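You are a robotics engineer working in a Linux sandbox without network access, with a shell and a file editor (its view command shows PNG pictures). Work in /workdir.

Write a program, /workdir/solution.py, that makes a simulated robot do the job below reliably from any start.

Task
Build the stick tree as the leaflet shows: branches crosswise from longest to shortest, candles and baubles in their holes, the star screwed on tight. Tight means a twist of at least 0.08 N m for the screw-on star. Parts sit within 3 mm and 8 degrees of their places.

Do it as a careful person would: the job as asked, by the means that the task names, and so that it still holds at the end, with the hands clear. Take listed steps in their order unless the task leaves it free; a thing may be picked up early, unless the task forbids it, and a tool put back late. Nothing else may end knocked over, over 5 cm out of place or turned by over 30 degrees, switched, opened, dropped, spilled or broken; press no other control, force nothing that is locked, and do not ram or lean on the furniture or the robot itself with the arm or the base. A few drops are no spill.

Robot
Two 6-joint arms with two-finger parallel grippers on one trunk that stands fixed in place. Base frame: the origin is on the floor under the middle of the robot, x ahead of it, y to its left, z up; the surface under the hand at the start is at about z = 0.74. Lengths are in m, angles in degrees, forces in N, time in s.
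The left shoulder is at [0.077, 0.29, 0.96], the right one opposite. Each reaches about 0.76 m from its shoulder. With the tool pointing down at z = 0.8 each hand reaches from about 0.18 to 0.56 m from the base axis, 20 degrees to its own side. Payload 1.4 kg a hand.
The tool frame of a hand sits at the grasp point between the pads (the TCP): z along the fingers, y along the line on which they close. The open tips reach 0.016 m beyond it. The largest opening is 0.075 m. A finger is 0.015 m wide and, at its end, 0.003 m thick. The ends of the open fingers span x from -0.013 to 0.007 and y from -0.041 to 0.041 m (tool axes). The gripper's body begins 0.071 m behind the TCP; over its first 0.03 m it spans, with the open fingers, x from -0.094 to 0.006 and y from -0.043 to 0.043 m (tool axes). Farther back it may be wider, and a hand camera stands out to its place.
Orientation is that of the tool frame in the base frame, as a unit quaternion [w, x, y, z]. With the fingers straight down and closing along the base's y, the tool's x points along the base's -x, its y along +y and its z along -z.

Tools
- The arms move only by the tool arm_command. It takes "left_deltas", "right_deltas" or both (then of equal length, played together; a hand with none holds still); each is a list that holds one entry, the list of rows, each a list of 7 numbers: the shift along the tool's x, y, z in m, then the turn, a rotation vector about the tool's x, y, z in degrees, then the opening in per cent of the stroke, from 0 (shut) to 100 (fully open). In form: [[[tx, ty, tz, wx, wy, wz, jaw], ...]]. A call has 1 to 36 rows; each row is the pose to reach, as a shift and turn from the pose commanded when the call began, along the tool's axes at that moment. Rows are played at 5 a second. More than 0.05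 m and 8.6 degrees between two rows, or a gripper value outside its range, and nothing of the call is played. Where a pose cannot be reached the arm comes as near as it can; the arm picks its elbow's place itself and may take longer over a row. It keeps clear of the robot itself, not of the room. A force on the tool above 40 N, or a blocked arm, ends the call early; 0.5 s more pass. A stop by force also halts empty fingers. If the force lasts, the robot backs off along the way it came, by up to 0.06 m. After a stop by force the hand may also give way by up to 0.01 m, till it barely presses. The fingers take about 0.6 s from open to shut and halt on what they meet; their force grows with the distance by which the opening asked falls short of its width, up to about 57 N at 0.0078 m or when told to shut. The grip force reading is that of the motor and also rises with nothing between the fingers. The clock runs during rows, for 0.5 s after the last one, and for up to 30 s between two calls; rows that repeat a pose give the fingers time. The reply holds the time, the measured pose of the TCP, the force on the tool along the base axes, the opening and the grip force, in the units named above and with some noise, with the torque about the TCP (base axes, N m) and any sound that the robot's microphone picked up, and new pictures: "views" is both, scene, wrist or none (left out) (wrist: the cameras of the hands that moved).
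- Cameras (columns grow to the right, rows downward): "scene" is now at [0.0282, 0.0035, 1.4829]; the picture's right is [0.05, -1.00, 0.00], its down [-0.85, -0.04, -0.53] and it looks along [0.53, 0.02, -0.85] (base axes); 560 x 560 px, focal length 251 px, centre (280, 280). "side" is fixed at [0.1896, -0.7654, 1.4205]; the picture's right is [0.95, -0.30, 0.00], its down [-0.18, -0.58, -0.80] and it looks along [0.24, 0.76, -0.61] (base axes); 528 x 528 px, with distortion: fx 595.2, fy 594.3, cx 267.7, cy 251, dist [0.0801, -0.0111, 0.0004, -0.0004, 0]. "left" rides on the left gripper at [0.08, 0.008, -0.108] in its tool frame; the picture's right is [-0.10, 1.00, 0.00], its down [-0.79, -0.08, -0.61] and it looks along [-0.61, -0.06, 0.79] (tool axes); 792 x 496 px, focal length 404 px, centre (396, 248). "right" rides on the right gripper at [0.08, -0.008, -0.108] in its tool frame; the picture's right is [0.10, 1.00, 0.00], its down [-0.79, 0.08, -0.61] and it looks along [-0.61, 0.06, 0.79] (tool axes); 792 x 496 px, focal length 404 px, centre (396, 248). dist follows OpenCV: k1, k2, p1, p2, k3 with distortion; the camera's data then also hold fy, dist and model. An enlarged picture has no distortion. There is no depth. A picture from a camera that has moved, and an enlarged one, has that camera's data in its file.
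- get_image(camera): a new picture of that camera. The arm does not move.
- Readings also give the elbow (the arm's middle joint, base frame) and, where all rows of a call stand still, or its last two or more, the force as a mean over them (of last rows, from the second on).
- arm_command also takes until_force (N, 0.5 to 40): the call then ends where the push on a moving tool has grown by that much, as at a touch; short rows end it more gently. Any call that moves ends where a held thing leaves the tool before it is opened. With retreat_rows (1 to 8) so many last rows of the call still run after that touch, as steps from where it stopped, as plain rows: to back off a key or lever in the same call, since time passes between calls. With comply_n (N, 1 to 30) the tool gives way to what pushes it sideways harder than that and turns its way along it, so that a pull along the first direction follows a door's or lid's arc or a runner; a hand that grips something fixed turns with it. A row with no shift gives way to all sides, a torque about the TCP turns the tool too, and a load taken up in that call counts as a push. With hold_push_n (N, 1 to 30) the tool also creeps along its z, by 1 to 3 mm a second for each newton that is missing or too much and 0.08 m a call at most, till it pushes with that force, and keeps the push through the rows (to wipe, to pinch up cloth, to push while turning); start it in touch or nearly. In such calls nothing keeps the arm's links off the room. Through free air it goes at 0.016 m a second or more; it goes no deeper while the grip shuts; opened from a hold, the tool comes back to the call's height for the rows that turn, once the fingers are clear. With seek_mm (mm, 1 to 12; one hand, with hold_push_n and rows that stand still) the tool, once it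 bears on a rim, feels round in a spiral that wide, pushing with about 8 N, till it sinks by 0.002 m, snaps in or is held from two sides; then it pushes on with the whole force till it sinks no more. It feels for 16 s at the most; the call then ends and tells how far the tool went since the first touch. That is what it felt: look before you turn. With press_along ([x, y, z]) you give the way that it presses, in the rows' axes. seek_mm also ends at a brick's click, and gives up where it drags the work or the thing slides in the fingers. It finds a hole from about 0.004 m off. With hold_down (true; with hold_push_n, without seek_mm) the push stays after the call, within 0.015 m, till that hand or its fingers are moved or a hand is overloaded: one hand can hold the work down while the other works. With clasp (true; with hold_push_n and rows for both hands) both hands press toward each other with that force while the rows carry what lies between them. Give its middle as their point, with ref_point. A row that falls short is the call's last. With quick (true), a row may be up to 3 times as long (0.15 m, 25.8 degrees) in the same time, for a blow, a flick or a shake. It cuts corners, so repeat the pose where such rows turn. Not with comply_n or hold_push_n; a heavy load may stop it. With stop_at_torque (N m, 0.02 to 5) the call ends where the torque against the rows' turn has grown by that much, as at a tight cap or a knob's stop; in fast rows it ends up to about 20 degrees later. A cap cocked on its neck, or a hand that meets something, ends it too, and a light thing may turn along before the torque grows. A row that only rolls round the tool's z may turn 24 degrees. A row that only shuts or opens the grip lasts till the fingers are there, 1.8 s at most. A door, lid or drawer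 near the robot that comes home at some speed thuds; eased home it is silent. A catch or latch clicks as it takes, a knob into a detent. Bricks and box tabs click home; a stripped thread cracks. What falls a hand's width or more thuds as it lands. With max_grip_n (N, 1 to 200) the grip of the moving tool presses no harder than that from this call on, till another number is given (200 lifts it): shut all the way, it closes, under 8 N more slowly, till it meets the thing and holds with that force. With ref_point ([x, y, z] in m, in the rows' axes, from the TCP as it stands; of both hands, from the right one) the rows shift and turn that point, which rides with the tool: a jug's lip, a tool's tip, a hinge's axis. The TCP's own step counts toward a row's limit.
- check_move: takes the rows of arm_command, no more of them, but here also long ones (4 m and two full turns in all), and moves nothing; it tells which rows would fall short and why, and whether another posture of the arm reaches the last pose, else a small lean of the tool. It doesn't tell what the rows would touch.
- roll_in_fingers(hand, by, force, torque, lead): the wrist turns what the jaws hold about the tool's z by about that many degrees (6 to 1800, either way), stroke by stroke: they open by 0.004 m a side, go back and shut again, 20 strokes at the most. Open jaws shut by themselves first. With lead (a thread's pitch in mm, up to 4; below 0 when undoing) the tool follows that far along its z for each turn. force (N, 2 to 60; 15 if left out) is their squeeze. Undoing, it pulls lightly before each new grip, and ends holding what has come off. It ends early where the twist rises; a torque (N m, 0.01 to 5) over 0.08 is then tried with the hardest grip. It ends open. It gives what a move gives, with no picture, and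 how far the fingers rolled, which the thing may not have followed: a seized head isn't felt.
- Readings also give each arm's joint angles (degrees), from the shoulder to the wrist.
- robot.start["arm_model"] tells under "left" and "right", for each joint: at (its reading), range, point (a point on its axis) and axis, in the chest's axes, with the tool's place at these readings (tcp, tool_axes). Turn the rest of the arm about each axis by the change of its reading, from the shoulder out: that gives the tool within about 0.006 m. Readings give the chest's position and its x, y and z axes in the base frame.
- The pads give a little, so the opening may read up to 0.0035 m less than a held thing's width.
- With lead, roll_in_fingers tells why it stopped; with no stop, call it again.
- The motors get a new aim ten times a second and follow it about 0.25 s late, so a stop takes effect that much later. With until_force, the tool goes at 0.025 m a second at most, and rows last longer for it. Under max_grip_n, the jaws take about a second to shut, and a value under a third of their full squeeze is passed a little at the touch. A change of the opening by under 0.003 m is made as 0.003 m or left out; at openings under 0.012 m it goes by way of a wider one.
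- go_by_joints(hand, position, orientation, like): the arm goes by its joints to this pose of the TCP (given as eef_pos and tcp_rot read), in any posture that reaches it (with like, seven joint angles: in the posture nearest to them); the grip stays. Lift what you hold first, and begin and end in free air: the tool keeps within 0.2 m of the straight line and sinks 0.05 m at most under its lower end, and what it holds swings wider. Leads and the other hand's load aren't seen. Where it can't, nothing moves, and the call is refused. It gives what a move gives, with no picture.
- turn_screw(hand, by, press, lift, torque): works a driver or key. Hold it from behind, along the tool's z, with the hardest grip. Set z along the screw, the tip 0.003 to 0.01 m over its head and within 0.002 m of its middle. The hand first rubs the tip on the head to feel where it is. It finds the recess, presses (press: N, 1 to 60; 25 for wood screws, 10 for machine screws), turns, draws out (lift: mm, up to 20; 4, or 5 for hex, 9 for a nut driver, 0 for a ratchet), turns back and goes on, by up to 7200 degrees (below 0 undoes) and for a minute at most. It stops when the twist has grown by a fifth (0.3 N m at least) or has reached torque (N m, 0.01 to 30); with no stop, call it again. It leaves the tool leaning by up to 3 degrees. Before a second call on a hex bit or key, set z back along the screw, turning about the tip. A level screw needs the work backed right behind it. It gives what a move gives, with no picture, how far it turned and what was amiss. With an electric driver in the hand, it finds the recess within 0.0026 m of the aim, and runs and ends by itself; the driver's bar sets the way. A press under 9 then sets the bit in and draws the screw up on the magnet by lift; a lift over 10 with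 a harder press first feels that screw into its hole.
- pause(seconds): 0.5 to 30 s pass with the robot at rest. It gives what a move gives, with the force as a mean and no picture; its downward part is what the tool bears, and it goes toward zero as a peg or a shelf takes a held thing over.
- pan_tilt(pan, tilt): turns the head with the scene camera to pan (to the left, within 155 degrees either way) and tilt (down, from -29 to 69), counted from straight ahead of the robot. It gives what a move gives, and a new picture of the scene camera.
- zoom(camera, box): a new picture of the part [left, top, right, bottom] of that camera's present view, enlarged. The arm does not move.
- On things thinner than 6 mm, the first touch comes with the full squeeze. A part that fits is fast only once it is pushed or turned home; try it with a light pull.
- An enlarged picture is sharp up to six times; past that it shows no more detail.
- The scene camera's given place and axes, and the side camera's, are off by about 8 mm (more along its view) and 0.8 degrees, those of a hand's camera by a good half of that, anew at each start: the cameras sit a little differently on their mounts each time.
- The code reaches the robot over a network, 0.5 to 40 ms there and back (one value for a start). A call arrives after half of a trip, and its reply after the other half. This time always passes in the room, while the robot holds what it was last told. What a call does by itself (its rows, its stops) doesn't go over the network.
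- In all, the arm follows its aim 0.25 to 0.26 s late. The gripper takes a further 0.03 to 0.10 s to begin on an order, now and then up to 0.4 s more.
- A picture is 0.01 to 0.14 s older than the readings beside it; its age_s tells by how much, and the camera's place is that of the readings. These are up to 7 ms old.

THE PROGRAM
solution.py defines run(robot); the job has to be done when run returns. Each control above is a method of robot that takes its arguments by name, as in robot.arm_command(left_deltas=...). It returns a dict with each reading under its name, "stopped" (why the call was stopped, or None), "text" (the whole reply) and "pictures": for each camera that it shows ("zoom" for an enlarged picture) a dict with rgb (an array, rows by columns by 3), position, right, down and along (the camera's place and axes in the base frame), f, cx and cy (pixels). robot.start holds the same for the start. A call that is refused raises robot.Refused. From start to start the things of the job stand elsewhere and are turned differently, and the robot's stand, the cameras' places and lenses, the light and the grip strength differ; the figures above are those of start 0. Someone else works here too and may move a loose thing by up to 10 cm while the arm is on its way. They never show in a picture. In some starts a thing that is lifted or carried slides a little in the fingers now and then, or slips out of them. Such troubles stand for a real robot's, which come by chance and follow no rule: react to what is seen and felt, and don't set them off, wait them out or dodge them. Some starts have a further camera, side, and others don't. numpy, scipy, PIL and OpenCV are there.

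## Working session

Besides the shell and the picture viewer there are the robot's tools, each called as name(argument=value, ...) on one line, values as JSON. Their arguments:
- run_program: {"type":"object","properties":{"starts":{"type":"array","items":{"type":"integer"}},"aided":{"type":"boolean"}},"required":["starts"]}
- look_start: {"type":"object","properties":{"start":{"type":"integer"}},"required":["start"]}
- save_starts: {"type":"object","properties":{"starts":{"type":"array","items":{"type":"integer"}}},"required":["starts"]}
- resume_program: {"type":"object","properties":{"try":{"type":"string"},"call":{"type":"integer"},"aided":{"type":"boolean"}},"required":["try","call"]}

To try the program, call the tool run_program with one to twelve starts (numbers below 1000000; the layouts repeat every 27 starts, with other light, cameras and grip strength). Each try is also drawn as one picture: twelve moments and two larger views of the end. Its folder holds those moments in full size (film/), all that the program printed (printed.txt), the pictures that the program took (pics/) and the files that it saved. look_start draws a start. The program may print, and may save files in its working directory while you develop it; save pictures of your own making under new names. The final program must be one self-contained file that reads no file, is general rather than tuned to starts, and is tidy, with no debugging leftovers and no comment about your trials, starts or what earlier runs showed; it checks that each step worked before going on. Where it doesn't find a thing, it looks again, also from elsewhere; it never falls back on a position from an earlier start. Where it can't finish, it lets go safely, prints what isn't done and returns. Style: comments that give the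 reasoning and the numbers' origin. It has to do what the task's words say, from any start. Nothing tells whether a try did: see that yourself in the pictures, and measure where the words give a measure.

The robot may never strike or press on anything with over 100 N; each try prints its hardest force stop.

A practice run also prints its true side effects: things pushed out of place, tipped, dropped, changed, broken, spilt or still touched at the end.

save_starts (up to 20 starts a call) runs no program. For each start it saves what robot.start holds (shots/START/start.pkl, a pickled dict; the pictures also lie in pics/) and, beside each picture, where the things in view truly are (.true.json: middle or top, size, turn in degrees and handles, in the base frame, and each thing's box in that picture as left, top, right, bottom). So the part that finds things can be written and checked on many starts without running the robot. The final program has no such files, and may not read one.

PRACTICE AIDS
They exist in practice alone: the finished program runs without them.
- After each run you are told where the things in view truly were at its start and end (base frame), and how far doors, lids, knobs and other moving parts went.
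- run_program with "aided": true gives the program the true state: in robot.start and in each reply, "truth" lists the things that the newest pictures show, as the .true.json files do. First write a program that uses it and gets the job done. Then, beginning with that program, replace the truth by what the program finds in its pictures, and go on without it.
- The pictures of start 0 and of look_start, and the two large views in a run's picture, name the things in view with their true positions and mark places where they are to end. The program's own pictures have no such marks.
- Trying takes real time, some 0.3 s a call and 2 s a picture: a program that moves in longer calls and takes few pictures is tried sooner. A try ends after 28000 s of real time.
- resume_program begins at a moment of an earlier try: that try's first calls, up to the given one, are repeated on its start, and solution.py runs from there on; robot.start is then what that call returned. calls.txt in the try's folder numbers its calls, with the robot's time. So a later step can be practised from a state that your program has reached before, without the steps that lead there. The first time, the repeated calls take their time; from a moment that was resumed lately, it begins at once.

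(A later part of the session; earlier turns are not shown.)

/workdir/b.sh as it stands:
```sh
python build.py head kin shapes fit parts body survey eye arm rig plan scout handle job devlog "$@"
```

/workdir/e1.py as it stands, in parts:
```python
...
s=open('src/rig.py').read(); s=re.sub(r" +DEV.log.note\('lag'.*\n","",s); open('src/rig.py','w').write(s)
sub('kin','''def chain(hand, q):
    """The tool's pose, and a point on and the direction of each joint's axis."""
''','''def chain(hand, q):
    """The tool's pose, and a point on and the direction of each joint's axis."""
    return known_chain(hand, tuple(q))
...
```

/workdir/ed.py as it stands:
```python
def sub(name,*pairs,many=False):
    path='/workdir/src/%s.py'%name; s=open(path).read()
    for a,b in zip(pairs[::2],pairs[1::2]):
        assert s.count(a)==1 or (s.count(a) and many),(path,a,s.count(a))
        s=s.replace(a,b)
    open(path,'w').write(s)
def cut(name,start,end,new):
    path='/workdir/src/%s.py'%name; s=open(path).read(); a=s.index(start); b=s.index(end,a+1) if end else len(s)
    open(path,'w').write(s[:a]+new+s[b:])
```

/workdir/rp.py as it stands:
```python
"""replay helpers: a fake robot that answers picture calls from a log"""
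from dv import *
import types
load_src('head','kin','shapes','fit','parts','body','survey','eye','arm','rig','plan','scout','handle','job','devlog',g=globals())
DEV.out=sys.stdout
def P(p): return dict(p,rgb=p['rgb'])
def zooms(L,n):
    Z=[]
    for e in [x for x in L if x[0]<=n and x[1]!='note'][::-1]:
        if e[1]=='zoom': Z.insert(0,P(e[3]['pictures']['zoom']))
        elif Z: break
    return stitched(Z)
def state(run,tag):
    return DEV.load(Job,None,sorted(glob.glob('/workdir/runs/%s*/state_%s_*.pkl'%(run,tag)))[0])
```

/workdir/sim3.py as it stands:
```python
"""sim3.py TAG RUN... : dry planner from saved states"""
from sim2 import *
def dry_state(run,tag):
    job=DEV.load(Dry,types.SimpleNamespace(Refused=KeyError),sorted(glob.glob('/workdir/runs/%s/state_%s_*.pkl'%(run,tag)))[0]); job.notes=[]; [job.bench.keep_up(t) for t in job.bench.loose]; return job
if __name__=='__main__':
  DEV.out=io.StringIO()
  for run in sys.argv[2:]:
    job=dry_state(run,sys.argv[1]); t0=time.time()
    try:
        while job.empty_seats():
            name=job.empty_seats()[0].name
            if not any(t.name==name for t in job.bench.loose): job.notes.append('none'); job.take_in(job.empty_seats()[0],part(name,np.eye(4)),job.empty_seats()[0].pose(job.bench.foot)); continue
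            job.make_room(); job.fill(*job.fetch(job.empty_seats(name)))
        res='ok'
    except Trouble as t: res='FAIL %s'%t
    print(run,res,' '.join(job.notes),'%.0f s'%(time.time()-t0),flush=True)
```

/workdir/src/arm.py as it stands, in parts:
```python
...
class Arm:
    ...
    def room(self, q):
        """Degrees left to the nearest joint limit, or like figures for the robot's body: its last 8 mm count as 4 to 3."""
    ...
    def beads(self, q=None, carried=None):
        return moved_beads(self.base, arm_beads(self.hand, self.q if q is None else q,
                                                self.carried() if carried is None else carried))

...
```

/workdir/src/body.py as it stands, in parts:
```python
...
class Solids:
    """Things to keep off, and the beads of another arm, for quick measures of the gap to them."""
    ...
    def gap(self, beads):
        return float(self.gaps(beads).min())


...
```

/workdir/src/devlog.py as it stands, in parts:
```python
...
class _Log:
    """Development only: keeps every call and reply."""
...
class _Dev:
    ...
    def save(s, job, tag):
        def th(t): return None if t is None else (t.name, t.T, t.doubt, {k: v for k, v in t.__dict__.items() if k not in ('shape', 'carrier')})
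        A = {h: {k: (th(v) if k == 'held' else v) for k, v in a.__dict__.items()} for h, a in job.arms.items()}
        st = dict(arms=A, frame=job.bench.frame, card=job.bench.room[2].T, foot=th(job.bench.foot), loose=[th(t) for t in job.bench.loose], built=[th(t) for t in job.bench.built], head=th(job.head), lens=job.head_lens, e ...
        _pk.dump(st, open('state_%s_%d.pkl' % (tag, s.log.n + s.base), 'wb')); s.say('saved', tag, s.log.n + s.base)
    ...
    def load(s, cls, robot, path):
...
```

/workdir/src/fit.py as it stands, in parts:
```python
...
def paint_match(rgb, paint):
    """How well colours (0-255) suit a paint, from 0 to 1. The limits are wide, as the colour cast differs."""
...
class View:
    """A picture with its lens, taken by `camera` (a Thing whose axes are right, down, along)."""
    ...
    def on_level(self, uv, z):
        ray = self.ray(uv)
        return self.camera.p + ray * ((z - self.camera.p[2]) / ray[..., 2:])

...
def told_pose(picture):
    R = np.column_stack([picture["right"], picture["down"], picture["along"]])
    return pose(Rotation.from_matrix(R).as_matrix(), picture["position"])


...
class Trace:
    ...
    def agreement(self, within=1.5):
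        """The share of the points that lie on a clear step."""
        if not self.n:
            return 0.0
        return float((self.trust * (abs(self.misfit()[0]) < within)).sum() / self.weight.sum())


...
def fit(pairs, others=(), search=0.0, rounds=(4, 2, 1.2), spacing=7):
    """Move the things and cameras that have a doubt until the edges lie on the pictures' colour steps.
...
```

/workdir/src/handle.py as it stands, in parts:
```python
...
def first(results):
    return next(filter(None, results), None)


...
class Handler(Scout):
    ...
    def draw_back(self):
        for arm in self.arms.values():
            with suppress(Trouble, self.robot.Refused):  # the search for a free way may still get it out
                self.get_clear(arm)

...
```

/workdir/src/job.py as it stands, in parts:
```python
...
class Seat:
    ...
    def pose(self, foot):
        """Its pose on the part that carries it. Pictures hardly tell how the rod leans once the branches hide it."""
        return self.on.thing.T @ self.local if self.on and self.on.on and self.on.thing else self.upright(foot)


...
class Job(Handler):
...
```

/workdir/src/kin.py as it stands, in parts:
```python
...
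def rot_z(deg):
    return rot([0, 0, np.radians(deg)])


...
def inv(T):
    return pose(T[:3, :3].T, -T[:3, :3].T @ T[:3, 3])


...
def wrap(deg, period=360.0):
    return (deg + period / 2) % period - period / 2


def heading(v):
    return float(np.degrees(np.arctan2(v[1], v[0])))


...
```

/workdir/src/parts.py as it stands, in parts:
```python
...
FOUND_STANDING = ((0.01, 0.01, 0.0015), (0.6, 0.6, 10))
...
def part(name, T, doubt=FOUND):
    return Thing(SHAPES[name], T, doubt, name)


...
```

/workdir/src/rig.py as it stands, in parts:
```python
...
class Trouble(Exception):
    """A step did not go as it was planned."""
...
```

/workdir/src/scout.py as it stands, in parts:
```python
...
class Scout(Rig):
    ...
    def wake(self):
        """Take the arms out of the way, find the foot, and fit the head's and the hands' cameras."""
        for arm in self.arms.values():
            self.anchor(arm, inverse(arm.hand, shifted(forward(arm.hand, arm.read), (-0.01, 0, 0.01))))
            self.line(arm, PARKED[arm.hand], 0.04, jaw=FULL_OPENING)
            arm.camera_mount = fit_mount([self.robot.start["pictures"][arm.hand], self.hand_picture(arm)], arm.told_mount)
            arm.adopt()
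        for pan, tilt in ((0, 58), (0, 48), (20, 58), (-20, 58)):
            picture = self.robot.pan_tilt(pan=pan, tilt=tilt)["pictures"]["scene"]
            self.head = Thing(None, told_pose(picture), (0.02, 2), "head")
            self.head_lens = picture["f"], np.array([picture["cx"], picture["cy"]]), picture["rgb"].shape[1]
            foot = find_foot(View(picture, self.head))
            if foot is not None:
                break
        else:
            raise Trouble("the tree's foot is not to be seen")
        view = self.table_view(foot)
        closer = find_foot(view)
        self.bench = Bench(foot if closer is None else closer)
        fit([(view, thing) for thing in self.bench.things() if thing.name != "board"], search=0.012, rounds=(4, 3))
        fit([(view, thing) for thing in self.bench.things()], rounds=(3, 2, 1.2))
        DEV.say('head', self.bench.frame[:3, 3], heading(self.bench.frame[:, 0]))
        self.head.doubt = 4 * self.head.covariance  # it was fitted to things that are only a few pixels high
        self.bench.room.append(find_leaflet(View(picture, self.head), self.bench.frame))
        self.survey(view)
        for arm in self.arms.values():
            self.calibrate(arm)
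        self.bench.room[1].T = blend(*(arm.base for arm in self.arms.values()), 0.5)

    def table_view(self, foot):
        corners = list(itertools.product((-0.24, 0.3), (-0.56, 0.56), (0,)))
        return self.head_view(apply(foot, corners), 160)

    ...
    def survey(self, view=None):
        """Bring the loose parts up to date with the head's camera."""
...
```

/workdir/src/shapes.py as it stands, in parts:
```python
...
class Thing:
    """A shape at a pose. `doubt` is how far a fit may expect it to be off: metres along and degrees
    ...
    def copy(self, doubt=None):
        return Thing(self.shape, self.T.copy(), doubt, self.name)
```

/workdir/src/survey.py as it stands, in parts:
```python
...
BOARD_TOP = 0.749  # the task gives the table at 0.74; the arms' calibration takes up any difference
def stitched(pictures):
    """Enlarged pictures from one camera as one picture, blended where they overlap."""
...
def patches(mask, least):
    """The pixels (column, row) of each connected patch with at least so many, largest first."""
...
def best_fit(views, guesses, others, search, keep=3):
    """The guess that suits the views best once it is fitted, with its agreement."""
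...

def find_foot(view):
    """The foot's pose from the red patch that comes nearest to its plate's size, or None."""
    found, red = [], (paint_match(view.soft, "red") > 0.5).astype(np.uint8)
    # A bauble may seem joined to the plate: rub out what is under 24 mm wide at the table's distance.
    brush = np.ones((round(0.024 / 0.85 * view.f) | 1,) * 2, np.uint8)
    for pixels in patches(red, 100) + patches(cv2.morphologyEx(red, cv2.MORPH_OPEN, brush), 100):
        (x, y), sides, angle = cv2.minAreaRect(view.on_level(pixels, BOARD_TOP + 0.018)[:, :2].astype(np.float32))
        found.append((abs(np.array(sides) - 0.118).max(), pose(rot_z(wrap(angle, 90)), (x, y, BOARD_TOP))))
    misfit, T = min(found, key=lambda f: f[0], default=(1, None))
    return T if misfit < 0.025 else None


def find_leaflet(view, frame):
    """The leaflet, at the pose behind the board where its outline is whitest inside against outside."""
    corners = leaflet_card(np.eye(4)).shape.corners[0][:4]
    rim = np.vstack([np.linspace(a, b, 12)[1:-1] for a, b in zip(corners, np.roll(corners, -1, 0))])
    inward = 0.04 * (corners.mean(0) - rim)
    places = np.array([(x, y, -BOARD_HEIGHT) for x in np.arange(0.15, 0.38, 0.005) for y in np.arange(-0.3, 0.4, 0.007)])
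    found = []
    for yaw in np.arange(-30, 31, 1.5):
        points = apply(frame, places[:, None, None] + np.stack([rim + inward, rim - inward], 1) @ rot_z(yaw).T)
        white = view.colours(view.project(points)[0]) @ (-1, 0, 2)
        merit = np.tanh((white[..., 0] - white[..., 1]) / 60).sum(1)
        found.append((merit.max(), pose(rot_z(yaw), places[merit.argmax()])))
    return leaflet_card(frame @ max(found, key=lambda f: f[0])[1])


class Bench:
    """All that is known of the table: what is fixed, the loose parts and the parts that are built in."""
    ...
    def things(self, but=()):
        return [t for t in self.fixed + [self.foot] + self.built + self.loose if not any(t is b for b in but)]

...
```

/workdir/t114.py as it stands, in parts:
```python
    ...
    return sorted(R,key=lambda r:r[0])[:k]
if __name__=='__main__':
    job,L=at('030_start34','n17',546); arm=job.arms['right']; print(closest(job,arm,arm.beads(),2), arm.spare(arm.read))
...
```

View /workdir/runs/038_start119/film.png

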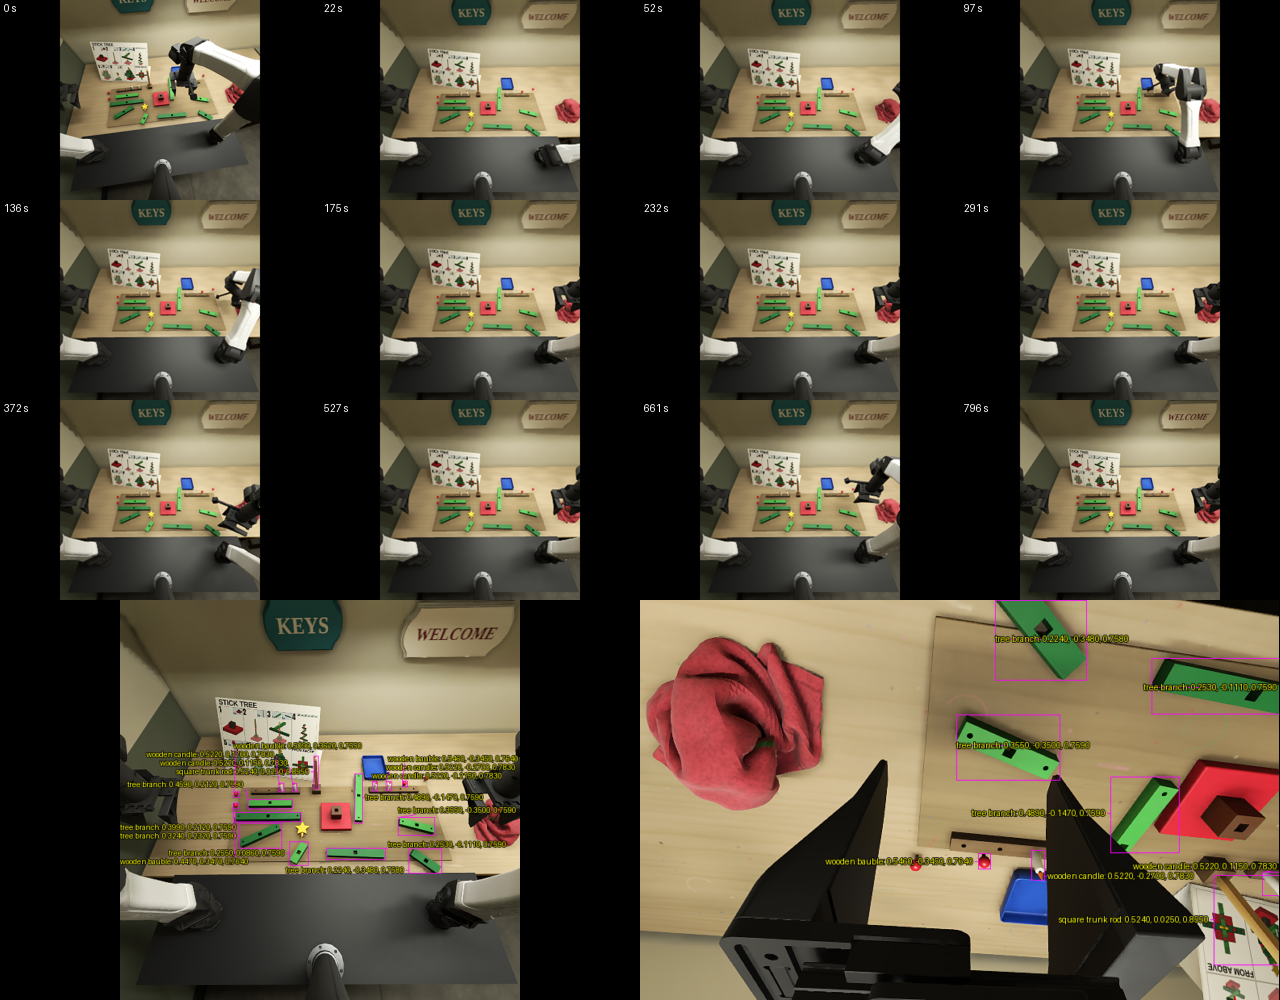

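```bash
cd /workdir && python - <<'E'
import json,glob,numpy as np
for d in sorted(glob.glob('runs/03[38]_start*')):
    o=[]
    for h in ('left','right'):
        j=json.load(open(d+'/pics/000_%s.json'%h)); o.append(np.round(j['position'],2).tolist())
    f=sorted(glob.glob(d+'/pics/00[1-9]_left.json'))
    j=json.load(open(f[0])); o.append(np.round(j['position'],2).tolist()); o.append(np.round(j.get('along',j.get('looks_along',0)),2).tolist())
    print(d[5:],o)
E
cat runs/038_start119/pics/003_left.json | head -c 600; sed -n 110,173p src/body.py
```

```text
033_start105 [[0.24, 0.24, 1.1], [0.2, -0.44, 1.1], [0.18, 0.43, 1.11], [0.6, -0.05, -0.8]]
033_start106 [[0.22, 0.15, 1.1], [0.22, -0.15, 1.1], [0.18, 0.43, 1.11], [0.6, -0.05, -0.8]]
033_start107 [[0.21, 0.43, 1.09], [0.24, -0.24, 1.1], [0.18, 0.43, 1.11], [0.61, -0.05, -0.79]]
033_start108 [[0.19, 0.46, 1.13], [0.22, -0.16, 1.1], [0.18, 0.43, 1.11], [0.61, -0.06, -0.79]]
033_start109 [[0.19, 0.46, 1.13], [0.18, -0.48, 1.1], [0.18, 0.43, 1.11], [0.6, -0.06, -0.8]]
033_start110 [[0.21, 0.17, 1.1], [0.2, -0.45, 1.1], [0.18, 0.43, 1.11], [0.61, -0.05, -0.79]]
033_start111 [[0.18, 0.48, 1.1], [0.19, -0.46, 1.1], [0.18, 0.43, 1.11], [0.6, -0.06, -0.79]]
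033_start112 [[0.21, 0.18, 1.1], [0.22, -0.15, 1.1], [0.18, 0.43, 1.11], [0.6, -0.05, -0.8]]
033_start113 [[0.23, 0.13, 1.1], [0.22, -0.16, 1.1], [0.18, 0.43, 1.11], [0.61, -0.05, -0.79]]
033_start114 [[0.19, 0.03, 1.1], [0.27, -0.25, 1.1], [0.18, 0.43, 1.11], [0.6, -0.05, -0.8]]
033_start115 [[0.23, 0.12, 1.1], [0.21, -0.17, 1.1], [0.18, 0.43, 1.11], [0.6, -0.05, -0.8]]
033_start116 [[0.21, 0.43, 1.1], [0.25, -0.23, 1.1], [0.18, 0.43, 1.11], [0.61, -0.05, -0.79]]
038_start117 [[0.18, 0.08, 1.1], [0.15, -0.5, 1.1], [0.18, 0.43, 1.11], [0.6, -0.05, -0.8]]
038_start118 [[0.17, 0.49, 1.1], [0.23, -0.13, 1.1], [0.18, 0.43, 1.11], [0.61, -0.06, -0.79]]
038_start119 [[0.21, 0.43, 1.1], [0.21, -0.17, 1.1], [0.18, 0.43, 1.11], [0.6, -0.06, -0.79]]
038_start120 [[0.16, 0.14, 1.14], [0.2, -0.45, 1.09], [0.18, 0.43, 1.11], [0.61, -0.05, -0.79]]
038_start121 [[0.18, 0.09, 1.13], [0.17, -0.49, 1.1], [0.18, 0.43, 1.11], [0.61, -0.05, -0.79]]
038_start122 [[0.22, 0.16, 1.1], [0.18, -0.47, 1.1], [0.18, 0.43, 1.11], [0.6, -0.05, -0.8]]
038_start123 [[0.22, 0.16, 1.13], [0.22, -0.16, 1.1], [0.18, 0.43, 1.11], [0.61, -0.05, -0.79]]
038_start124 [[0.2, 0.18, 1.12], [0.19, -0.46, 1.13], [0.18, 0.43, 1.11], [0.61, -0.05, -0.79]]
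038_start125 [[0.23, 0.12, 1.1], [0.25, -0.22, 1.1], [0.18, 0.43, 1.11], [0.61, -0.05, -0.79]]
038_start126 [[0.23, 0.13, 1.1], [0.21, -0.18, 1.1], [0.18, 0.43, 1.11], [0.61, -0.05, -0.79]]
038_start127 [[0.23, 0.14, 1.1], [0.18, -0.47, 1.13], [0.18, 0.43, 1.11], [0.6, -0.05, -0.8]]
038_start131 [[0.2, 0.18, 1.1], [0.19, -0.07, 1.1], [0.18, 0.43, 1.11], [0.61, -0.05, -0.79]]
{"position": [0.179, 0.4272, 1.1083], "right": [0.0964, 0.9953, 0.0033], "down": [0.7905, -0.0786, 0.6074], "along": [0.6048, -0.0559, -0.7944], "f": 404.4, "cx": 396.0, "cy": 248.0, "age_s": 0.035}

def find_way(arm, carried, goal, solids, margin, tries, rng):
    """Joint angles from the arm's own to the goal whose straight links keep `margin` from the solids, or None.
    Two trees grow toward each other, from near the direct line outward; then corners are cut."""
    start = arm.q
    ends = [(beads, solids.gap(beads)) for beads in (arm.beads(start, carried), arm.beads(goal, carried))]
    least_room = min(4, arm.room(start) - 0.4, arm.room(goal) - 0.4)

    def room(q):
        """The gap beyond what is asked. An end that lies closer than the margin has to be left at a slope."""
        beads = arm.beads(q, carried)
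        need = min([margin] + [g - 0.003 + 0.2 * abs(beads - b).max() for b, g in ends])
        return solids.gap(beads) - need if arm.room(q) >= least_room else -1.0

    def reach(a, b):
        """The share of the way from a to b that is free."""
        length, s = max(abs(b - a) @ (0.6, 0.6, 0.5, 0.3, 0.25, 0.15), 1e-6), 0.0
        step = 0.004
        while s < 1:
            ahead = min(1.0, s + step / length)
            spare = room(a + ahead * (b - a))
            if spare < 0:
                return s
            s, step = ahead, max(0.006, spare)
        return 1.0

    def escape(q):
        """Out of a tight place, as under a branch, the tool does best to go straight and mostly level."""
        ways, gaps = [[q]], [solids.gap(arm.beads(q, carried))]
        for attempt in range(tries // 2):
            way = ways[rng.integers(len(ways)) if attempt % 2 else np.argmax(gaps)]
            aim = arm.solve(shifted(arm.tool(way[-1]), 0.04 * rng.normal(size=3) * (1, 1, 2 * rng.random() ** 2)))
            if max(gaps) < margin + 0.025 and aim is not None and reach(way[-1], aim) == 1:
                ways.append(way + [aim])
                gaps.append(solids.gap(arm.beads(aim, carried)))
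        return ways[np.argmax(gaps)]

    if reach(start, goal) == 1:
        return [start, goal]
    trees = [[escape(start)], [escape(goal)]]
    for attempt in range(tries):
        aim = start + rng.random() * (goal - start) + rng.normal(size=6) * min(0.15 + attempt / 150, 0.9)
        aim[1] -= 0.1
        ways = []
        for tree in trees if attempt % 2 else trees[::-1]:
            near = min(tree, key=lambda way: abs(way[-1] - aim).sum())
            share = reach(near[-1], aim)
            if share < 0.15:
                break
            aim = near[-1] + (share if share == 1 else 0.8 * share) * (aim - near[-1])
            tree.append(near + [aim])
            ways.append(tree[-1])
        if len(ways) == 2 and np.allclose(ways[0][-1], ways[1][-1]):
            first, second = ways if attempt % 2 else ways[::-1]
            way = first + second[-2::-1]
            for _ in range(40):
                i, j = np.sort(rng.integers(0, len(way) - 1, 2))
                a, b = (way[k] + rng.choice([0, rng.random(), 1]) * (way[k + 1] - way[k]) for k in (i, j))
                if i < j and reach(a, b) == 1:
                    way = way[:i + 1] + [a, b] + way[j + 1:]
                    way = [q for k, q in enumerate(way) if k == 0 or abs(q - way[k - 1]).max() > 1e-9]
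            return way
    return None
```

```bash
cd /workdir && cat src/xa.py src/main.py && cat > src/xf.py <<'E'
def run(robot):
    robot = DEV.log = _Log(robot); job = Job(robot)
    job.wake(); DEV.save(job, 'awake')
E
sh b.sh xf
```

```text
def run(robot, kind=None):
    robot = DEV.log = _Log(robot)
    job = (kind or Job)(robot)
    try:
        try:
            job.wake()
            DEV.save(job, 'awake')
            job.build()
            print('DONE')
        except (Trouble, robot.Refused) as trouble:
            print('FAILED', trouble, 18 - len(job.empty_seats()))
        job.leave()
        DEV.save(job, 'end')
    except Exception:
        import traceback
        DEV.say(traceback.format_exc()); print('CRASH', traceback.format_exc()[-90:])
def run(robot):
    job = Job(robot)
    try:
        job.wake()
        job.build()
        print("The tree is built, and the star is tight.")
    except Exception as trouble:  # whatever it was, the hands still have to let go safely
        undone = [f"{seat.name} in its place" for seat in job.empty_seats()] + ["star screwed tight"] * (not job.tight)
        print(f"Stopped, because {trouble}. Not done: {', '.join(undone + ['last check'])}.")
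    if job.bench:  # else nothing has been touched, and the arms are parked
        job.leave()
```

run_program(starts=[119,125], aided=true)

```text
start 119: the program ran to its end; ended at 46 s after 32 calls; force stops 0; side effects: none; picture: runs/039_start119/film.png
truly, at the start (base frame, m): square trunk rod middle [0.524, 0.025, 0.855], turned -90.0 degrees; tree branch middle [0.399, 0.212, 0.759], turned -90.0 degrees; tree branch middle [0.489, -0.147, 0.759], turned -6.0 degrees; tree branch middle [0.253, -0.111, 0.759], turned 87.0 degrees; tree branch middle [0.459, 0.212, 0.759], turned -90.0 degrees; tree branch middle [0.324, 0.232, 0.759], turned -64.0 degrees; tree branch middle [0.355, -0.35, 0.759], turned 73.0 degrees; tree branch middle [0.224, -0.348, 0.758], turned 53.0 degrees; tree branch middle [0.255, 0.086, 0.759], turned 150.0 degrees; wooden candle middle [0.522, 0.115, 0.783], turned -90.0 degrees; wooden candle middle [0.522, -0.215, 0.783], turned -90.0 degrees; wooden candle middle [0.522, 0.17, 0.783], turned -90.0 degrees; wooden candle middle [0.522, -0.27, 0.783], turned -90.0 degrees; wooden bauble middle [0.447, 0.347, 0.764], turned -16.0 degrees; wooden bauble middle [0.546, -0.345, 0.764], turned -70.0 degrees; wooden bauble middle [0.509, 0.362, 0.755], turned 81.0 degrees
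truly, at the end (base frame, m): square trunk rod middle [0.524, 0.025, 0.855], turned -90.0 degrees; tree branch middle [0.399, 0.212, 0.759], turned -90.0 degrees; tree branch middle [0.489, -0.147, 0.759], turned -6.0 degrees; tree branch middle [0.253, -0.111, 0.759], turned 87.0 degrees; tree branch middle [0.459, 0.212, 0.759], turned -90.0 degrees; tree branch middle [0.324, 0.232, 0.759], turned -64.0 degrees; tree branch middle [0.355, -0.35, 0.759], turned 73.0 degrees; tree branch middle [0.224, -0.348, 0.758], turned 53.0 degrees; tree branch middle [0.255, 0.086, 0.759], turned 150.0 degrees; wooden candle middle [0.522, 0.115, 0.783], turned -90.0 degrees; wooden candle middle [0.522, -0.215, 0.783], turned -90.0 degrees; wooden candle middle [0.522, 0.17, 0.783], turned -90.0 degrees; wooden candle middle [0.522, -0.27, 0.783], turned -90.0 degrees; wooden bauble middle [0.447, 0.347, 0.764], turned -16.0 degrees; wooden bauble middle [0.546, -0.345, 0.764], turned -70.0 degrees; wooden bauble middle [0.509, 0.362, 0.755], turned 81.0 degrees

start 125: the program ran to its end; ended at 54 s after 28 calls; force stops 0; side effects: none; picture: runs/039_start125/film.png
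truly, at the start (base frame, m): square trunk rod middle [0.574, 0.025, 0.855], turned -90.0 degrees; tree branch middle [0.449, 0.212, 0.759], turned -90.0 degrees; tree branch middle [0.509, -0.312, 0.759], turned -90.0 degrees; tree branch middle [0.317, -0.298, 0.759], turned 128.0 degrees; tree branch middle [0.507, 0.188, 0.759], turned 82.0 degrees; tree branch middle [0.342, 0.016, 0.759], turned 105.0 degrees; tree branch middle [0.449, -0.312, 0.759], turned -90.0 degrees; tree branch middle [0.307, -0.15, 0.759], turned -41.0 degrees; tree branch middle [0.271, 0.239, 0.757], turned 123.0 degrees; wooden candle middle [0.572, 0.115, 0.783], turned -90.0 degrees; wooden candle middle [0.572, -0.215, 0.783], turned -90.0 degrees; wooden candle middle [0.572, 0.17, 0.783], turned -90.0 degrees; wooden candle middle [0.572, -0.27, 0.783], turned -90.0 degrees; wooden bauble middle [0.405, 0.272, 0.764], turned -144.0 degrees; wooden bauble middle [0.539, -0.139, 0.764], turned 13.0 degrees; wooden bauble middle [0.354, 0.144, 0.764], turned 144.0 degrees
truly, at the end (base frame, m): square trunk rod middle [0.574, 0.025, 0.855], turned -90.0 degrees; tree branch middle [0.449, 0.212, 0.759], turned -90.0 degrees; tree branch middle [0.509, -0.312, 0.759], turned -90.0 degrees; tree branch middle [0.317, -0.298, 0.759], turned 128.0 degrees; tree branch middle [0.507, 0.188, 0.759], turned 82.0 degrees; tree branch middle [0.342, 0.016, 0.759], turned 105.0 degrees; tree branch middle [0.449, -0.312, 0.759], turned -90.0 degrees; tree branch middle [0.307, -0.15, 0.759], turned -41.0 degrees; tree branch middle [0.271, 0.239, 0.757], turned 123.0 degrees; wooden candle middle [0.572, 0.115, 0.783], turned -90.0 degrees; wooden candle middle [0.572, -0.215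, 0.783], turned -90.0 degrees; wooden candle middle [0.572, 0.17, 0.783], turned -90.0 degrees; wooden candle middle [0.572, -0.27, 0.783], turned -90.0 degrees; wooden bauble middle [0.405, 0.272, 0.764], turned -144.0 degrees; wooden bauble middle [0.539, -0.139, 0.764], turned 13.0 degrees; wooden bauble middle [0.354, 0.144, 0.764], turned 144.0 degrees
```

```bash
cd /workdir && export OMP_NUM_THREADS=1; for s in 119 125; do grep -v travel runs/039_start$s/dev.txt | cut -c1-140; done; python - <<'E'
from sim3 import *
DEV.out=io.StringIO()
for run in ('039_start119','039_start125','037_start77'):
    job=dry_state(run,'awake'); b=job.bench; a=job.arms['left']
    print(run,'frame',b.frame[:3,3].round(3),'%.1f'%heading(b.frame[:,0]),'card',(inv(b.frame)@b.room[2].T)[:3,3].round(3),'unsure %.3f'%a.unsure,'room %.1f'%a.room(a.q),[(t.name,round(Solids([t]).gap(a.beads()),3)) for t in b.room])
E
sed -n '/^class Arm/,/def solve_near/p' src/arm.py
```

```text
[3] fingers [0.96 0.96 0.96 0.68 0.96 0.55 0.53] [ 1.6853 -0.2811 -1.2946  3.6927 -0.6929 -3.8859]
[6] fingers [0.96 0.96 0.96 0.65 0.96 0.47 0.96] [ 3.3143 -3.9648 -1.7319  2.1777 -2.3785 -1.2338]
[15] head [ 0.3435 -0.6379  0.749 ] -13.443206787109375
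[15] survey [('branch 6', [0.368, -0.355, 0.762]), ('branch 3', [0.28, -0.109, 0.753]), ('branch 7', [0.237, -0.344, 0.757]), ('branch 2', [
[17]    camera right [0.18 0.21 0.2  0.19 0.23 0.2  0.21 0.2 ] unsure 24.1
[17] calib right unsure 24.1
[19]    camera right [0.3  0.41 0.22 0.23 0.4  0.48 0.27 0.25] unsure 27.0
[19] calib right unsure 27.0
[21]    camera right [0.43 0.38 0.47 0.51 0.48 0.34 0.29 0.52] unsure 27.0
[21] calib right unsure 27.0
[23]    camera right [0.18 0.19 0.24 0.19 0.18 0.19 0.2  0.22] unsure 25.3
[23] calib right unsure 25.3
[25]    camera right [0.16 0.17 0.18 0.18 0.19 0.18 0.2  0.17] unsure 24.3
[25] calib right unsure 24.3
[27]    camera right [0.19 0.21 0.17 0.19 0.13 0.16 0.18 0.22] unsure 25.8
[27] calib right unsure 25.8
[29]    camera right [0.26 0.25 0.25 0.23 0.26 0.32 0.24 0.18] unsure 24.2
[29] calib right unsure 24.2
[31]    camera right [0.21 0.19 0.18 0.18 0.19 0.18 0.19 0.16] unsure 26.7
[31] calib right unsure 26.7
[32] saved awake 32
[3] fingers [0.96 0.96 0.96 0.96 0.96 0.96 0.96] [ 0.5955 -1.2947 -4.4962  1.281   3.3966  0.1474]
[6] fingers [0.96 0.96 0.96 0.96 0.96 0.96 0.96] [-4.916   1.8371  3.9116  7.2453 -5.3822 -5.1041]
[11] head [ 0.39   -0.6221  0.749 ] -8.747566223144531
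[11] survey [('branch 3', [0.307, -0.306, 0.759]), ('branch 2', [0.501, -0.318, 0.76]), ('branch 6', [0.437, -0.316, 0.761]), ('branch 7', [
[13]    camera right [0.34 0.43 0.57 0.35 0.29 0.22 0.31 0.43] unsure 25.7
[13] calib right unsure 25.7
[15]    camera right [0.14 0.22 0.21 0.21 0.13 0.22 0.18 0.19] unsure 26.7
[15] calib right unsure 26.7
[17]    camera right [0.53 0.48 0.45 0.57 0.41 0.32 0.35 0.38] unsure 25.9
[17] calib right unsure 25.9
[19]    camera right [0.17 0.21 0.16 0.21 0.2  0.27 0.2  0.19] unsure 24.8
[19] calib right unsure 24.8
[21]    camera right [0.37 0.55 0.5  0.59 0.41 0.56 0.49 0.52] unsure 25.7
[21] calib right unsure 25.7
[23]    camera right [0.17 0.18 0.14 0.14 0.15 0.18 0.12 0.14] unsure 25.3
[23] calib right unsure 25.3
[25]    camera right [0.23 0.3  0.32 0.25 0.22 0.18 0.19 0.23] unsure 24.2
[25] calib right unsure 24.2
[27]    camera right [0.36 0.23 0.33 0.3  0.28 0.3  0.29 0.33] unsure 27.0
[27] calib right unsure 27.0
[28] saved awake 28
039_start119 frame [ 0.343 -0.638  0.749] -13.4 card [ 0.19   0.288 -0.009] unsure 0.024 room 7.6 [('room', -0.042), ('stand', 0.076), ('leaflet', 0.624)]
039_start125 frame [ 0.39  -0.622  0.749] -8.7 card [ 0.17   0.267 -0.009] unsure 0.024 room 7.6 [('room', -0.026), ('stand', 0.076), ('leaflet', 0.631)]
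037_start77 frame [0.351 0.059 0.749] 0.8 card [ 0.245  0.19  -0.009] unsure 0.001 room 8.7 [('room', 0.225), ('stand', 0.076), ('leaflet', 0.343)]
class Arm:
    """One arm: its motors' angles, and the model that tells from them where the hand truly is."""

    def __init__(self, hand, start):
        self.hand = hand
        self.read = read_angles(start, hand)
        self.aim, self.adrift = self.read.copy(), True  # the commanded angles, and whether they are only roughly known
        self.lash = np.zeros(6)  # -1 to 1: the side of its backlash at which each joint lies
        self.lag, self.lag_doubt = LAG_MEAN.copy(), np.diag(LAG_SPREAD ** 2)
        self.opening = self.jaw = FULL_OPENING  # as measured and as commanded
        self.camera_mount = self.told_mount = inv(read_pose(start, hand)) @ told_pose(start["pictures"][hand])
        self.model, self.doubt = MODEL_MEAN.copy(), MODEL_DOUBT
        self.shoulder = np.array([SHOULDER_X, SIDE[hand] * SHOULDER_Y, SHOULDER_Z])
        self.body_margin = 0.006  # the robot keeps its commands 5 mm off its body
        self.held = self.grip = None  # a part in the fingers, and its pose in the tool's frame
        self.adopt()

    def adopt(self):
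        frame, mount = self.model[FRAME], self.model[MOUNT]
        self.base = shifted(turned(np.eye(4), frame[3:], self.shoulder), frame[:3])
        self.from_base = inv(self.base)
        self.mount = self.camera_mount @ pose(rot(mount[3:]), mount[:3])

    def shares(self, read):
        """Each joint's share of the model's BASE terms, and its change with them."""
        J = jacobian(self.hand, read)
        rates = np.linalg.solve(J.T @ J + 0.005 ** 2 * np.eye(6), J.T @ spread_at(forward(self.hand, read)[:3, 3] - self.shoulder))
        shares = rates @ self.model[BASE]
        most = abs(shares).argmax()
        if abs(shares[most]) < MOST_SHARE:
            return shares, rates
        scale = MOST_SHARE / abs(shares[most])
        return scale * shares, scale * (rates - np.outer(shares, rates[most]) / shares[most])

    def error(self, read, lash=0.0):
        return (self.model[OFFSET] + self.model[SAG] * weight_on_joints(self.hand, read) + self.model[LASH] * lash
                + self.model[LOCAL] + self.shares(read)[0])

    @property
    def q(self):
        """The true joint angles; all plans are made in these."""
        return self.read + self.error(self.read, self.lash)

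    def motors(self, q, rounds=5):
        read = q - self.model[OFFSET]
        for _ in range(rounds):
            read = q - self.error(read)
        return read

    def lag_terms(self, going, q, step):
        weight, speed = weight_on_joints(self.hand, q), np.minimum(np.degrees(abs(step)), 3)
        terms = going, going * abs(weight), going * speed, 1, weight, going > 0, going < 0
        return np.hstack([np.diag(term * np.ones(6)) for term in terms])

    def lead(self, going, q, step=0.0):
        """How far the command has to lead each joint to move it down (-1) or up (1), or to let it rest (0)."""
        lead = self.lag_terms(going, q, step) @ self.lag
        if self.held:
            T, points, axes = chain(self.hand, q)
            centre = apply(T @ self.grip, self.held.shape.bounds[0])
            lead += 9.81 * DENSITY * self.held.shape.volume * cross(axes, centre - points)[:, 2] / STIFFNESS
        return lead

    def scatter(self, q):
        """The covariance with which the joints' commands land."""
        spread = np.linalg.pinv(jacobian(self.hand, q), 0.01) * SCATTER
        return spread @ spread.T + np.radians(0.05) ** 2 * np.eye(6)

    def learn_lag(self, going, way, step):
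        """A Kalman step from where the joints came to rest after a way through free air, `way` radians long."""
        keep = np.ones(len(self.lag))
        keep[NEARBY] = math.exp(-0.03 - way)
        self.lag *= keep
        self.lag_doubt = np.outer(keep, keep) * self.lag_doubt + np.diag((1 - keep ** 2) * LAG_SPREAD ** 2)
        q, moving = self.read, going != 0
        H = self.lag_terms(going, q, step)[moving]
        news = (self.aim - self.read - self.lead(going, q, step))[moving]
        spread = H @ self.lag_doubt @ H.T + self.scatter(q)[np.ix_(moving, moving)]
        if news @ np.linalg.solve(spread, news) < 40:  # else the hand has met something
            gain = self.lag_doubt @ H.T @ np.linalg.inv(spread)
            self.lag, self.lag_doubt = self.lag + gain @ news, self.lag_doubt - gain @ H @ self.lag_doubt

    def tool(self, q=None):
        return self.base @ forward(self.hand, self.q if q is None else q)

    def solve(self, T):
        return inverse(self.hand, self.from_base @ T)

    def solve_near(self, T, point=(0, 0, 0)):
```

```bash
cd /workdir && export OMP_NUM_THREADS=1; sed -n 88,135p src/parts.py; sed -n '/^class View/,/^class Trace/p' src/fit.py | head -50; ls runs/0[23][0-9]_start*/pics/00[5-9]_scene.png | wc -l
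```

```text
SHAPES = {"foot": foot_shape(), "rod": rod_shape(), "candle": candle_shape(), "bauble": bauble_shape(), "star": star_shape()}
SHAPES.update({f"branch {i + 1}": branch_shape(i) for i in range(len(BRANCH_LENGTHS))})

# How far a fit may move a part (m along, degrees about the base axes): one that was just found, one that
# stands in a hole, and one that was measured before.
FOUND = ((0.01, 0.01, 0.004), (6, 6, 10))
FOUND_LYING = ((0.01, 0.01, 0.0015), (3, 3, 10))
FOUND_STANDING = ((0.01, 0.01, 0.0015), (0.6, 0.6, 10))
SEATED = ((0.001, 0.001, 0.0005), (1, 1, 2))
NUDGED = (0.001, 1)
TOUCHED = ((0.002, 0.002, 0.001), (1.5, 1.5, 2.5))  # the play in the holes lets the parts of the tree shift so far
DRIFT = (0.0003, 0.3)  # added after each look, so that old pictures fade
FLAT_DRIFT = ((0.0003, 0.0003, 0.00001), (0.002, 0.002, 0.3))
SLID = ((0.002, 0.002, 0.0001), (0.02, 0.02, 1.5))  # the foot, once the tree has been touched


def part(name, T, doubt=FOUND):
    return Thing(SHAPES[name], T, doubt, name)


def afresh(thing):
    """The doubt of a part that is measured anew. One camera hardly tells how a slim thing leans toward it."""
    if thing.name not in ("rod", *ORNAMENTS):
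        return FOUND
    return FOUND_STANDING if thing.T[2, 2] > 0.99 else FOUND_LYING


LYING = rot([0, np.pi / 2, 0])  # lays a part's upright direction along x


def resting(name):
    """A turn in which a part rests on a level top, and how high its origin is then."""
    tilt = np.radians(75)  # a bauble lies on its ball and the end of its stem
    return {"rod": (LYING, ROD_WIDTH / 2), "candle": (LYING, CANDLE_WIDTH / 2),
            "bauble": (rot([0, tilt, 0]), BALL_RADIUS - BALL_CENTRE * math.cos(tilt)),
            "star": (LYING @ rot_z(90), SLEEVE_WIDTH / 2)}.get(name, (np.eye(3), BRANCH_HEIGHT / 2))


def fixtures(frame):
    """The rod's holder, the racks and the board, in the frame of the place where the foot is set out."""
    def at(x, y):
        return frame @ pose(None, (x, y, 0))

    rack = block_shape(0.027, 0.205, RACK_HEIGHT, RACK_HOLES)
    board = Shape().prism(oblong(0.319, 0.800), -BOARD_HEIGHT, 0, "wood", low=None).box((0.319, 0.800), -0.03, 0)
    return [Thing(block_shape(0.032, 0.036, 0.0297), at(0.125, 0.075), name="holder"),
            Thing(rack, at(0.1233, 0.2477), name="rack"), Thing(rack, at(0.1233, -0.2477), name="rack"),
class View:
    """A picture with its lens, taken by `camera` (a Thing whose axes are right, down, along)."""

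    def __init__(self, picture, camera):
        self.rgb, self.camera = picture["rgb"], camera
        self.f, self.centre = picture["f"], np.array([picture["cx"], picture["cy"]]) - 0.5
        self.size = np.array(self.rgb.shape[1::-1])
        self.soft = cv2.GaussianBlur(self.rgb.astype(np.float32), (0, 0), 0.7)

    def fixed(self):
        """The same picture from a camera that a fit may not move."""
        view = copy.copy(self)
        view.camera = self.camera.copy()
        return view

    def project(self, points):
        c = apply(inv(self.camera.T), points)
        depth = np.maximum(c[..., 2], 1e-4)
        return self.centre + self.f * c[..., :2] / depth[..., None], depth

    def pixels(self, length, at):
        return int(min(150, length * self.f / max(0.05, np.linalg.norm(at - self.camera.p))))

    def ray(self, uv):
        xy = (np.asarray(uv, float) - self.centre) / self.f
        return np.concatenate([xy, np.ones_like(xy[..., :1])], -1) @ self.camera.T[:3, :3].T

    def on_level(self, uv, z):
        ray = self.ray(uv)
        return self.camera.p + ray * ((z - self.camera.p[2]) / ray[..., 2:])

    def inside(self, uv, margin=3):
        return ((uv >= margin) & (uv < self.size - 1 - margin)).all(-1)

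    def shows(self, thing):
        """Whether any of a thing may be in the picture, and large enough not to be mistaken."""
        centre, radius = thing.shape.bounds
        uv, depth = self.project(apply(thing.T, centre))
        margin = radius * self.f * 1.5 / depth
        return margin > 24 and bool(((uv > -margin) & (uv < self.size + margin)).all())

    def colours(self, uv):
        flat = uv.reshape(len(uv), -1, 2).astype(np.float32)
        got = cv2.remap(self.soft, flat, None, cv2.INTER_LINEAR, borderMode=cv2.BORDER_REPLICATE)
        return got.reshape(*uv.shape[:-1], 3)


def told_pose(picture):
    R = np.column_stack([picture["right"], picture["down"], picture["along"]])
    return pose(Rotation.from_matrix(R).as_matrix(), picture["position"])
82
```

```bash
cd /workdir && export OMP_NUM_THREADS=1; cat > t141.py <<'E'
from rp import *
import json
from PIL import Image
def pic(f):
    j=json.load(open(f[:-3]+'json')); j['rgb']=np.array(Image.open(f).convert('RGB')); return j
F={}
for f in sorted(glob.glob('runs/0[123][0-9]_start*/pics/0[01][0-9]_scene.png')):
    if '000_' not in f: F[int(f.split('start')[1].split('/')[0])]=f
good=[];bad=[]
if __name__=='__main__':
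  for s,f in sorted(F.items()):
    p=pic(f); view=View(p,Thing(None,told_pose(p),None,'head'))
    red=(paint_match(view.soft,'red')>.5).astype(np.uint8); brush=np.ones((round(.024/.85*view.f)|1,)*2,np.uint8); out=[]
    for pixels in patches(red,100)+patches(cv2.morphologyEx(red,cv2.MORPH_OPEN,brush),100):
        (x,y),sides,angle=cv2.minAreaRect(view.on_level(pixels,BOARD_TOP+.018)[:,:2].astype(np.float32)); m=abs(np.array(sides)-.118).max()
        if m<.06:
            g,sc=best_fit([view],[part('foot',pose(rot_z(wrap(angle,90)),(x,y,BOARD_TOP)),FOUND_STANDING)],[],.012); out.append((abs(y)<.2,round(m*1000),round(sc,2)))
    g=[o for o in out if o[0]]; good.append((max(o[2] for o in g),min(o[1] for o in g),s) if g else (0,0,s)); bad+=[(o[2],o[1],s) for o in out if not o[0]]
  print(len(good),sorted(good)[:10],sorted(good,key=lambda g:-g[1])[:6]); print(sorted(bad)[::-1])
E
python t141.py
```

```text
66 [(0.61, 2, 33), (0.62, 5, 87), (0.63, 6, 35), (0.68, 1, 107), (0.71, 4, 57), (0.71, 4, 111), (0.74, 4, 112), (0.74, 4, 124), (0.75, 1, 122), (0.78, 4, 58)] [(0.81, 9, 115), (0.84, 8, 239), (0.89, 7, 49), (0.92, 7, 86), (0.87, 7, 106), (0.63, 6, 35)]
[(0.74, 53, 99), (0.67, 55, 79), (0.63, 41, 45), (0.61, 46, 99), (0.6, 36, 126), (0.59, 57, 45), (0.58, 41, 79), (0.55, 57, 50), (0.55, 6, 80), (0.51, 59, 41), (0.51, 49, 127), (0.49, 1, 125), (0.47, 47, 127), (0.45, 56, 58), (0.45, 47, 79), (0.43, 56, 117), (0.42, 60, 73), (0.41, 56, 105), (0.41, 45, 73), (0.4, 55, 84), (0.4, 40, 117), (0.39, 58, 101), (0.39, 55, 54), (0.38, 54, 70), (0.38, 54, 45), (0.38, 50, 127), (0.37, 58, 48), (0.36, 56, 67), (0.36, 55, 121), (0.35, 55, 127), (0.35, 55, 125), (0.35, 51, 106), (0.34, 59, 99), (0.34, 59, 33), (0.34, 54, 40), (0.34, 51, 78), (0.33, 58, 112), (0.33, 57, 23), (0.32, 52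, 122), (0.31, 59, 109), (0.31, 53, 122), (0.31, 53, 110), (0.31, 53, 39), (0.31, 52, 106), (0.3, 59, 57), (0.3, 57, 75), (0.3, 56, 124), (0.3, 53, 108), (0.3, 51, 67), (0.29, 57, 126), (0.29, 56, 63), (0.27, 57, 41), (0.27, 51, 120), (0.26, 59, 212), (0.26, 59, 59), (0.24, 57, 111), (0.23, 56, 266), (0.23, 52, 43), (0.2, 58, 55), (0.16, 57, 101), (0.14, 58, 116), (0.13, 60, 131)]
```

```bash
cd /workdir && export OMP_NUM_THREADS=1; python - <<'E'
from ed import *
cut('survey','def find_foot(view):','def find_leaflet','''def red_squares(view, near):
    """The foot's poses on the red patches of its plate's size, the nearest to a point first."""
    found, red = [], (paint_match(view.soft, "red") > 0.5).astype(np.uint8)
    # A bauble may seem joined to the plate: rub out what is under 24 mm wide at the table's distance.
    brush = np.ones((round(0.024 / 0.85 * view.f) | 1,) * 2, np.uint8)
    for pixels in patches(red, 100) + patches(cv2.morphologyEx(red, cv2.MORPH_OPEN, brush), 100):
        (x, y), sides, angle = cv2.minAreaRect(view.on_level(pixels, BOARD_TOP + 0.018)[:, :2].astype(np.float32))
        misfit = abs(np.array(sides) - 0.118).max()
        if misfit < 0.025:
            found.append((math.dist((x, y), near[:2]) + 3 * misfit, pose(rot_z(wrap(angle, 90)), (x, y, BOARD_TOP))))
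    return [T for _, T in sorted(found, key=lambda f: f[0])]


''')
cut('scout','        for pan, tilt in ((0, 58)','        for arm in self.arms.values():\n            self.calibrate','''        self.survey(self.find_bench())
''')
sub('scout','''    def table_view(self, foot):''','''    def find_bench(self):
        """Find the foot, and return the head's view of the table. Something else may be as red and as large, so
        the edges of the foot, the racks and the board have to agree with that view."""
        for pan, tilt in ((0, 58), (0, 48), (20, 58), (-20, 58)):
            picture = self.robot.pan_tilt(pan=pan, tilt=tilt)["pictures"]["scene"]
            self.head_lens = picture["f"], np.array([picture["cx"], picture["cy"]]), picture["rgb"].shape[1]
            told = Thing(None, told_pose(picture), (0.02, 2), "head")
            for foot in red_squares(View(picture, told), told.p):
                self.head = told.copy(told.doubt)
                view = self.table_view(foot)
                bench = Bench(next((T for T in red_squares(view, foot[:3, 3]) if gap(T, foot)[0] < 0.05), foot))
                fit([(view, thing) for thing in bench.things() if thing.name != "board"], search=0.012, rounds=(4, 3))
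                score = agreement(fit([(view, thing) for thing in bench.things()], rounds=(3, 2, 1.2)))
                DEV.say('head', bench.frame[:3, 3], heading(bench.frame[:, 0]), score)
                if score > 0.5:
                    self.bench = bench
                    self.head.doubt = 4 * self.head.covariance  # it was fitted to things that are only a few pixels high
                    bench.room.append(find_leaflet(View(picture, self.head), bench.frame))
                    return view
        raise Trouble("the tree's foot is not to be seen")

    def table_view(self, foot):''')
E
sed -n '/^class Thing/,/^def /p' src/shapes.py src/fit.py | head -30; cat > t142.py <<'E'
from t141 import *
res=[]
G=dict(F); G[1119]=glob.glob('runs/038_start119/pics/00[1-9]_scene.png')[0]
for s,f in sorted(G.items()):
    n=int(f.split('/')[-1][:3]); Z=[]
    while os.path.exists(g:=f.rsplit('/',1)[0]+'/%03d_zoom.png'%(n+1)): Z.append(pic(g)); n+=1
    if not Z: continue
    p=stitched(Z); told=Thing(None,told_pose(pic(f)),(0.02,2),'head')
    for T in red_squares(View(p,told),told.p):
        view=View(p,told.copy(told.doubt)); bench=Bench(T)
        fit([(view,t) for t in bench.things() if t.name!='board'],search=.012,rounds=(4,3))
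        tr=fit([(view,t) for t in bench.things()],rounds=(3,2,1.2))
        res.append((abs(T[1,3])<.2,round(agreement(tr),2),s))
print(sum(r[0] for r in res),[r[1:] for r in sorted(res) if r[0]][:14]); print([r[1:] for r in sorted(res) if not r[0]])
E
timeout 550 python t142.py
```

```text
class Thing:
    """A shape at a pose. `doubt` is how far a fit may expect it to be off: metres along and degrees
    about the base axes, or their covariance; None holds it fast. It moves along with its `carrier`."""

    def __init__(self, shape, T, doubt=None, name="", carrier=None):
        self.shape, self.T, self.doubt, self.name, self.carrier = shape, T, doubt, name, carrier
        self.seen, self.score = 0, 0.0  # its edge points in the last look, and the share of them that fitted
        self.found_from, self.votes = None, {}  # for a bauble whose posture is open

    @property
    def p(self):
        return self.T[:3, 3]

    def copy(self, doubt=None):
        return Thing(self.shape, self.T.copy(), doubt, self.name)
# ---------------------------------------------------------------- fitting shapes to pictures


def paint_match(rgb, paint):
132 [(0.75, 239), (0.75, 239), (0.76, 77), (0.76, 77), (0.77, 104), (0.77, 104), (0.78, 293), (0.78, 293), (0.79, 131), (0.79, 131), (0.8, 50), (0.8, 50), (0.8, 266), (0.8, 266)]
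[(0.14, 86), (0.15, 118), (0.19, 34), (0.19, 119), (0.2, 80), (0.2, 105), (0.2, 1119), (0.22, 116), (0.23, 92), (0.24, 35), (0.25, 117), (0.26, 109), (0.28, 55), (0.3, 113), (0.33, 58)]
```

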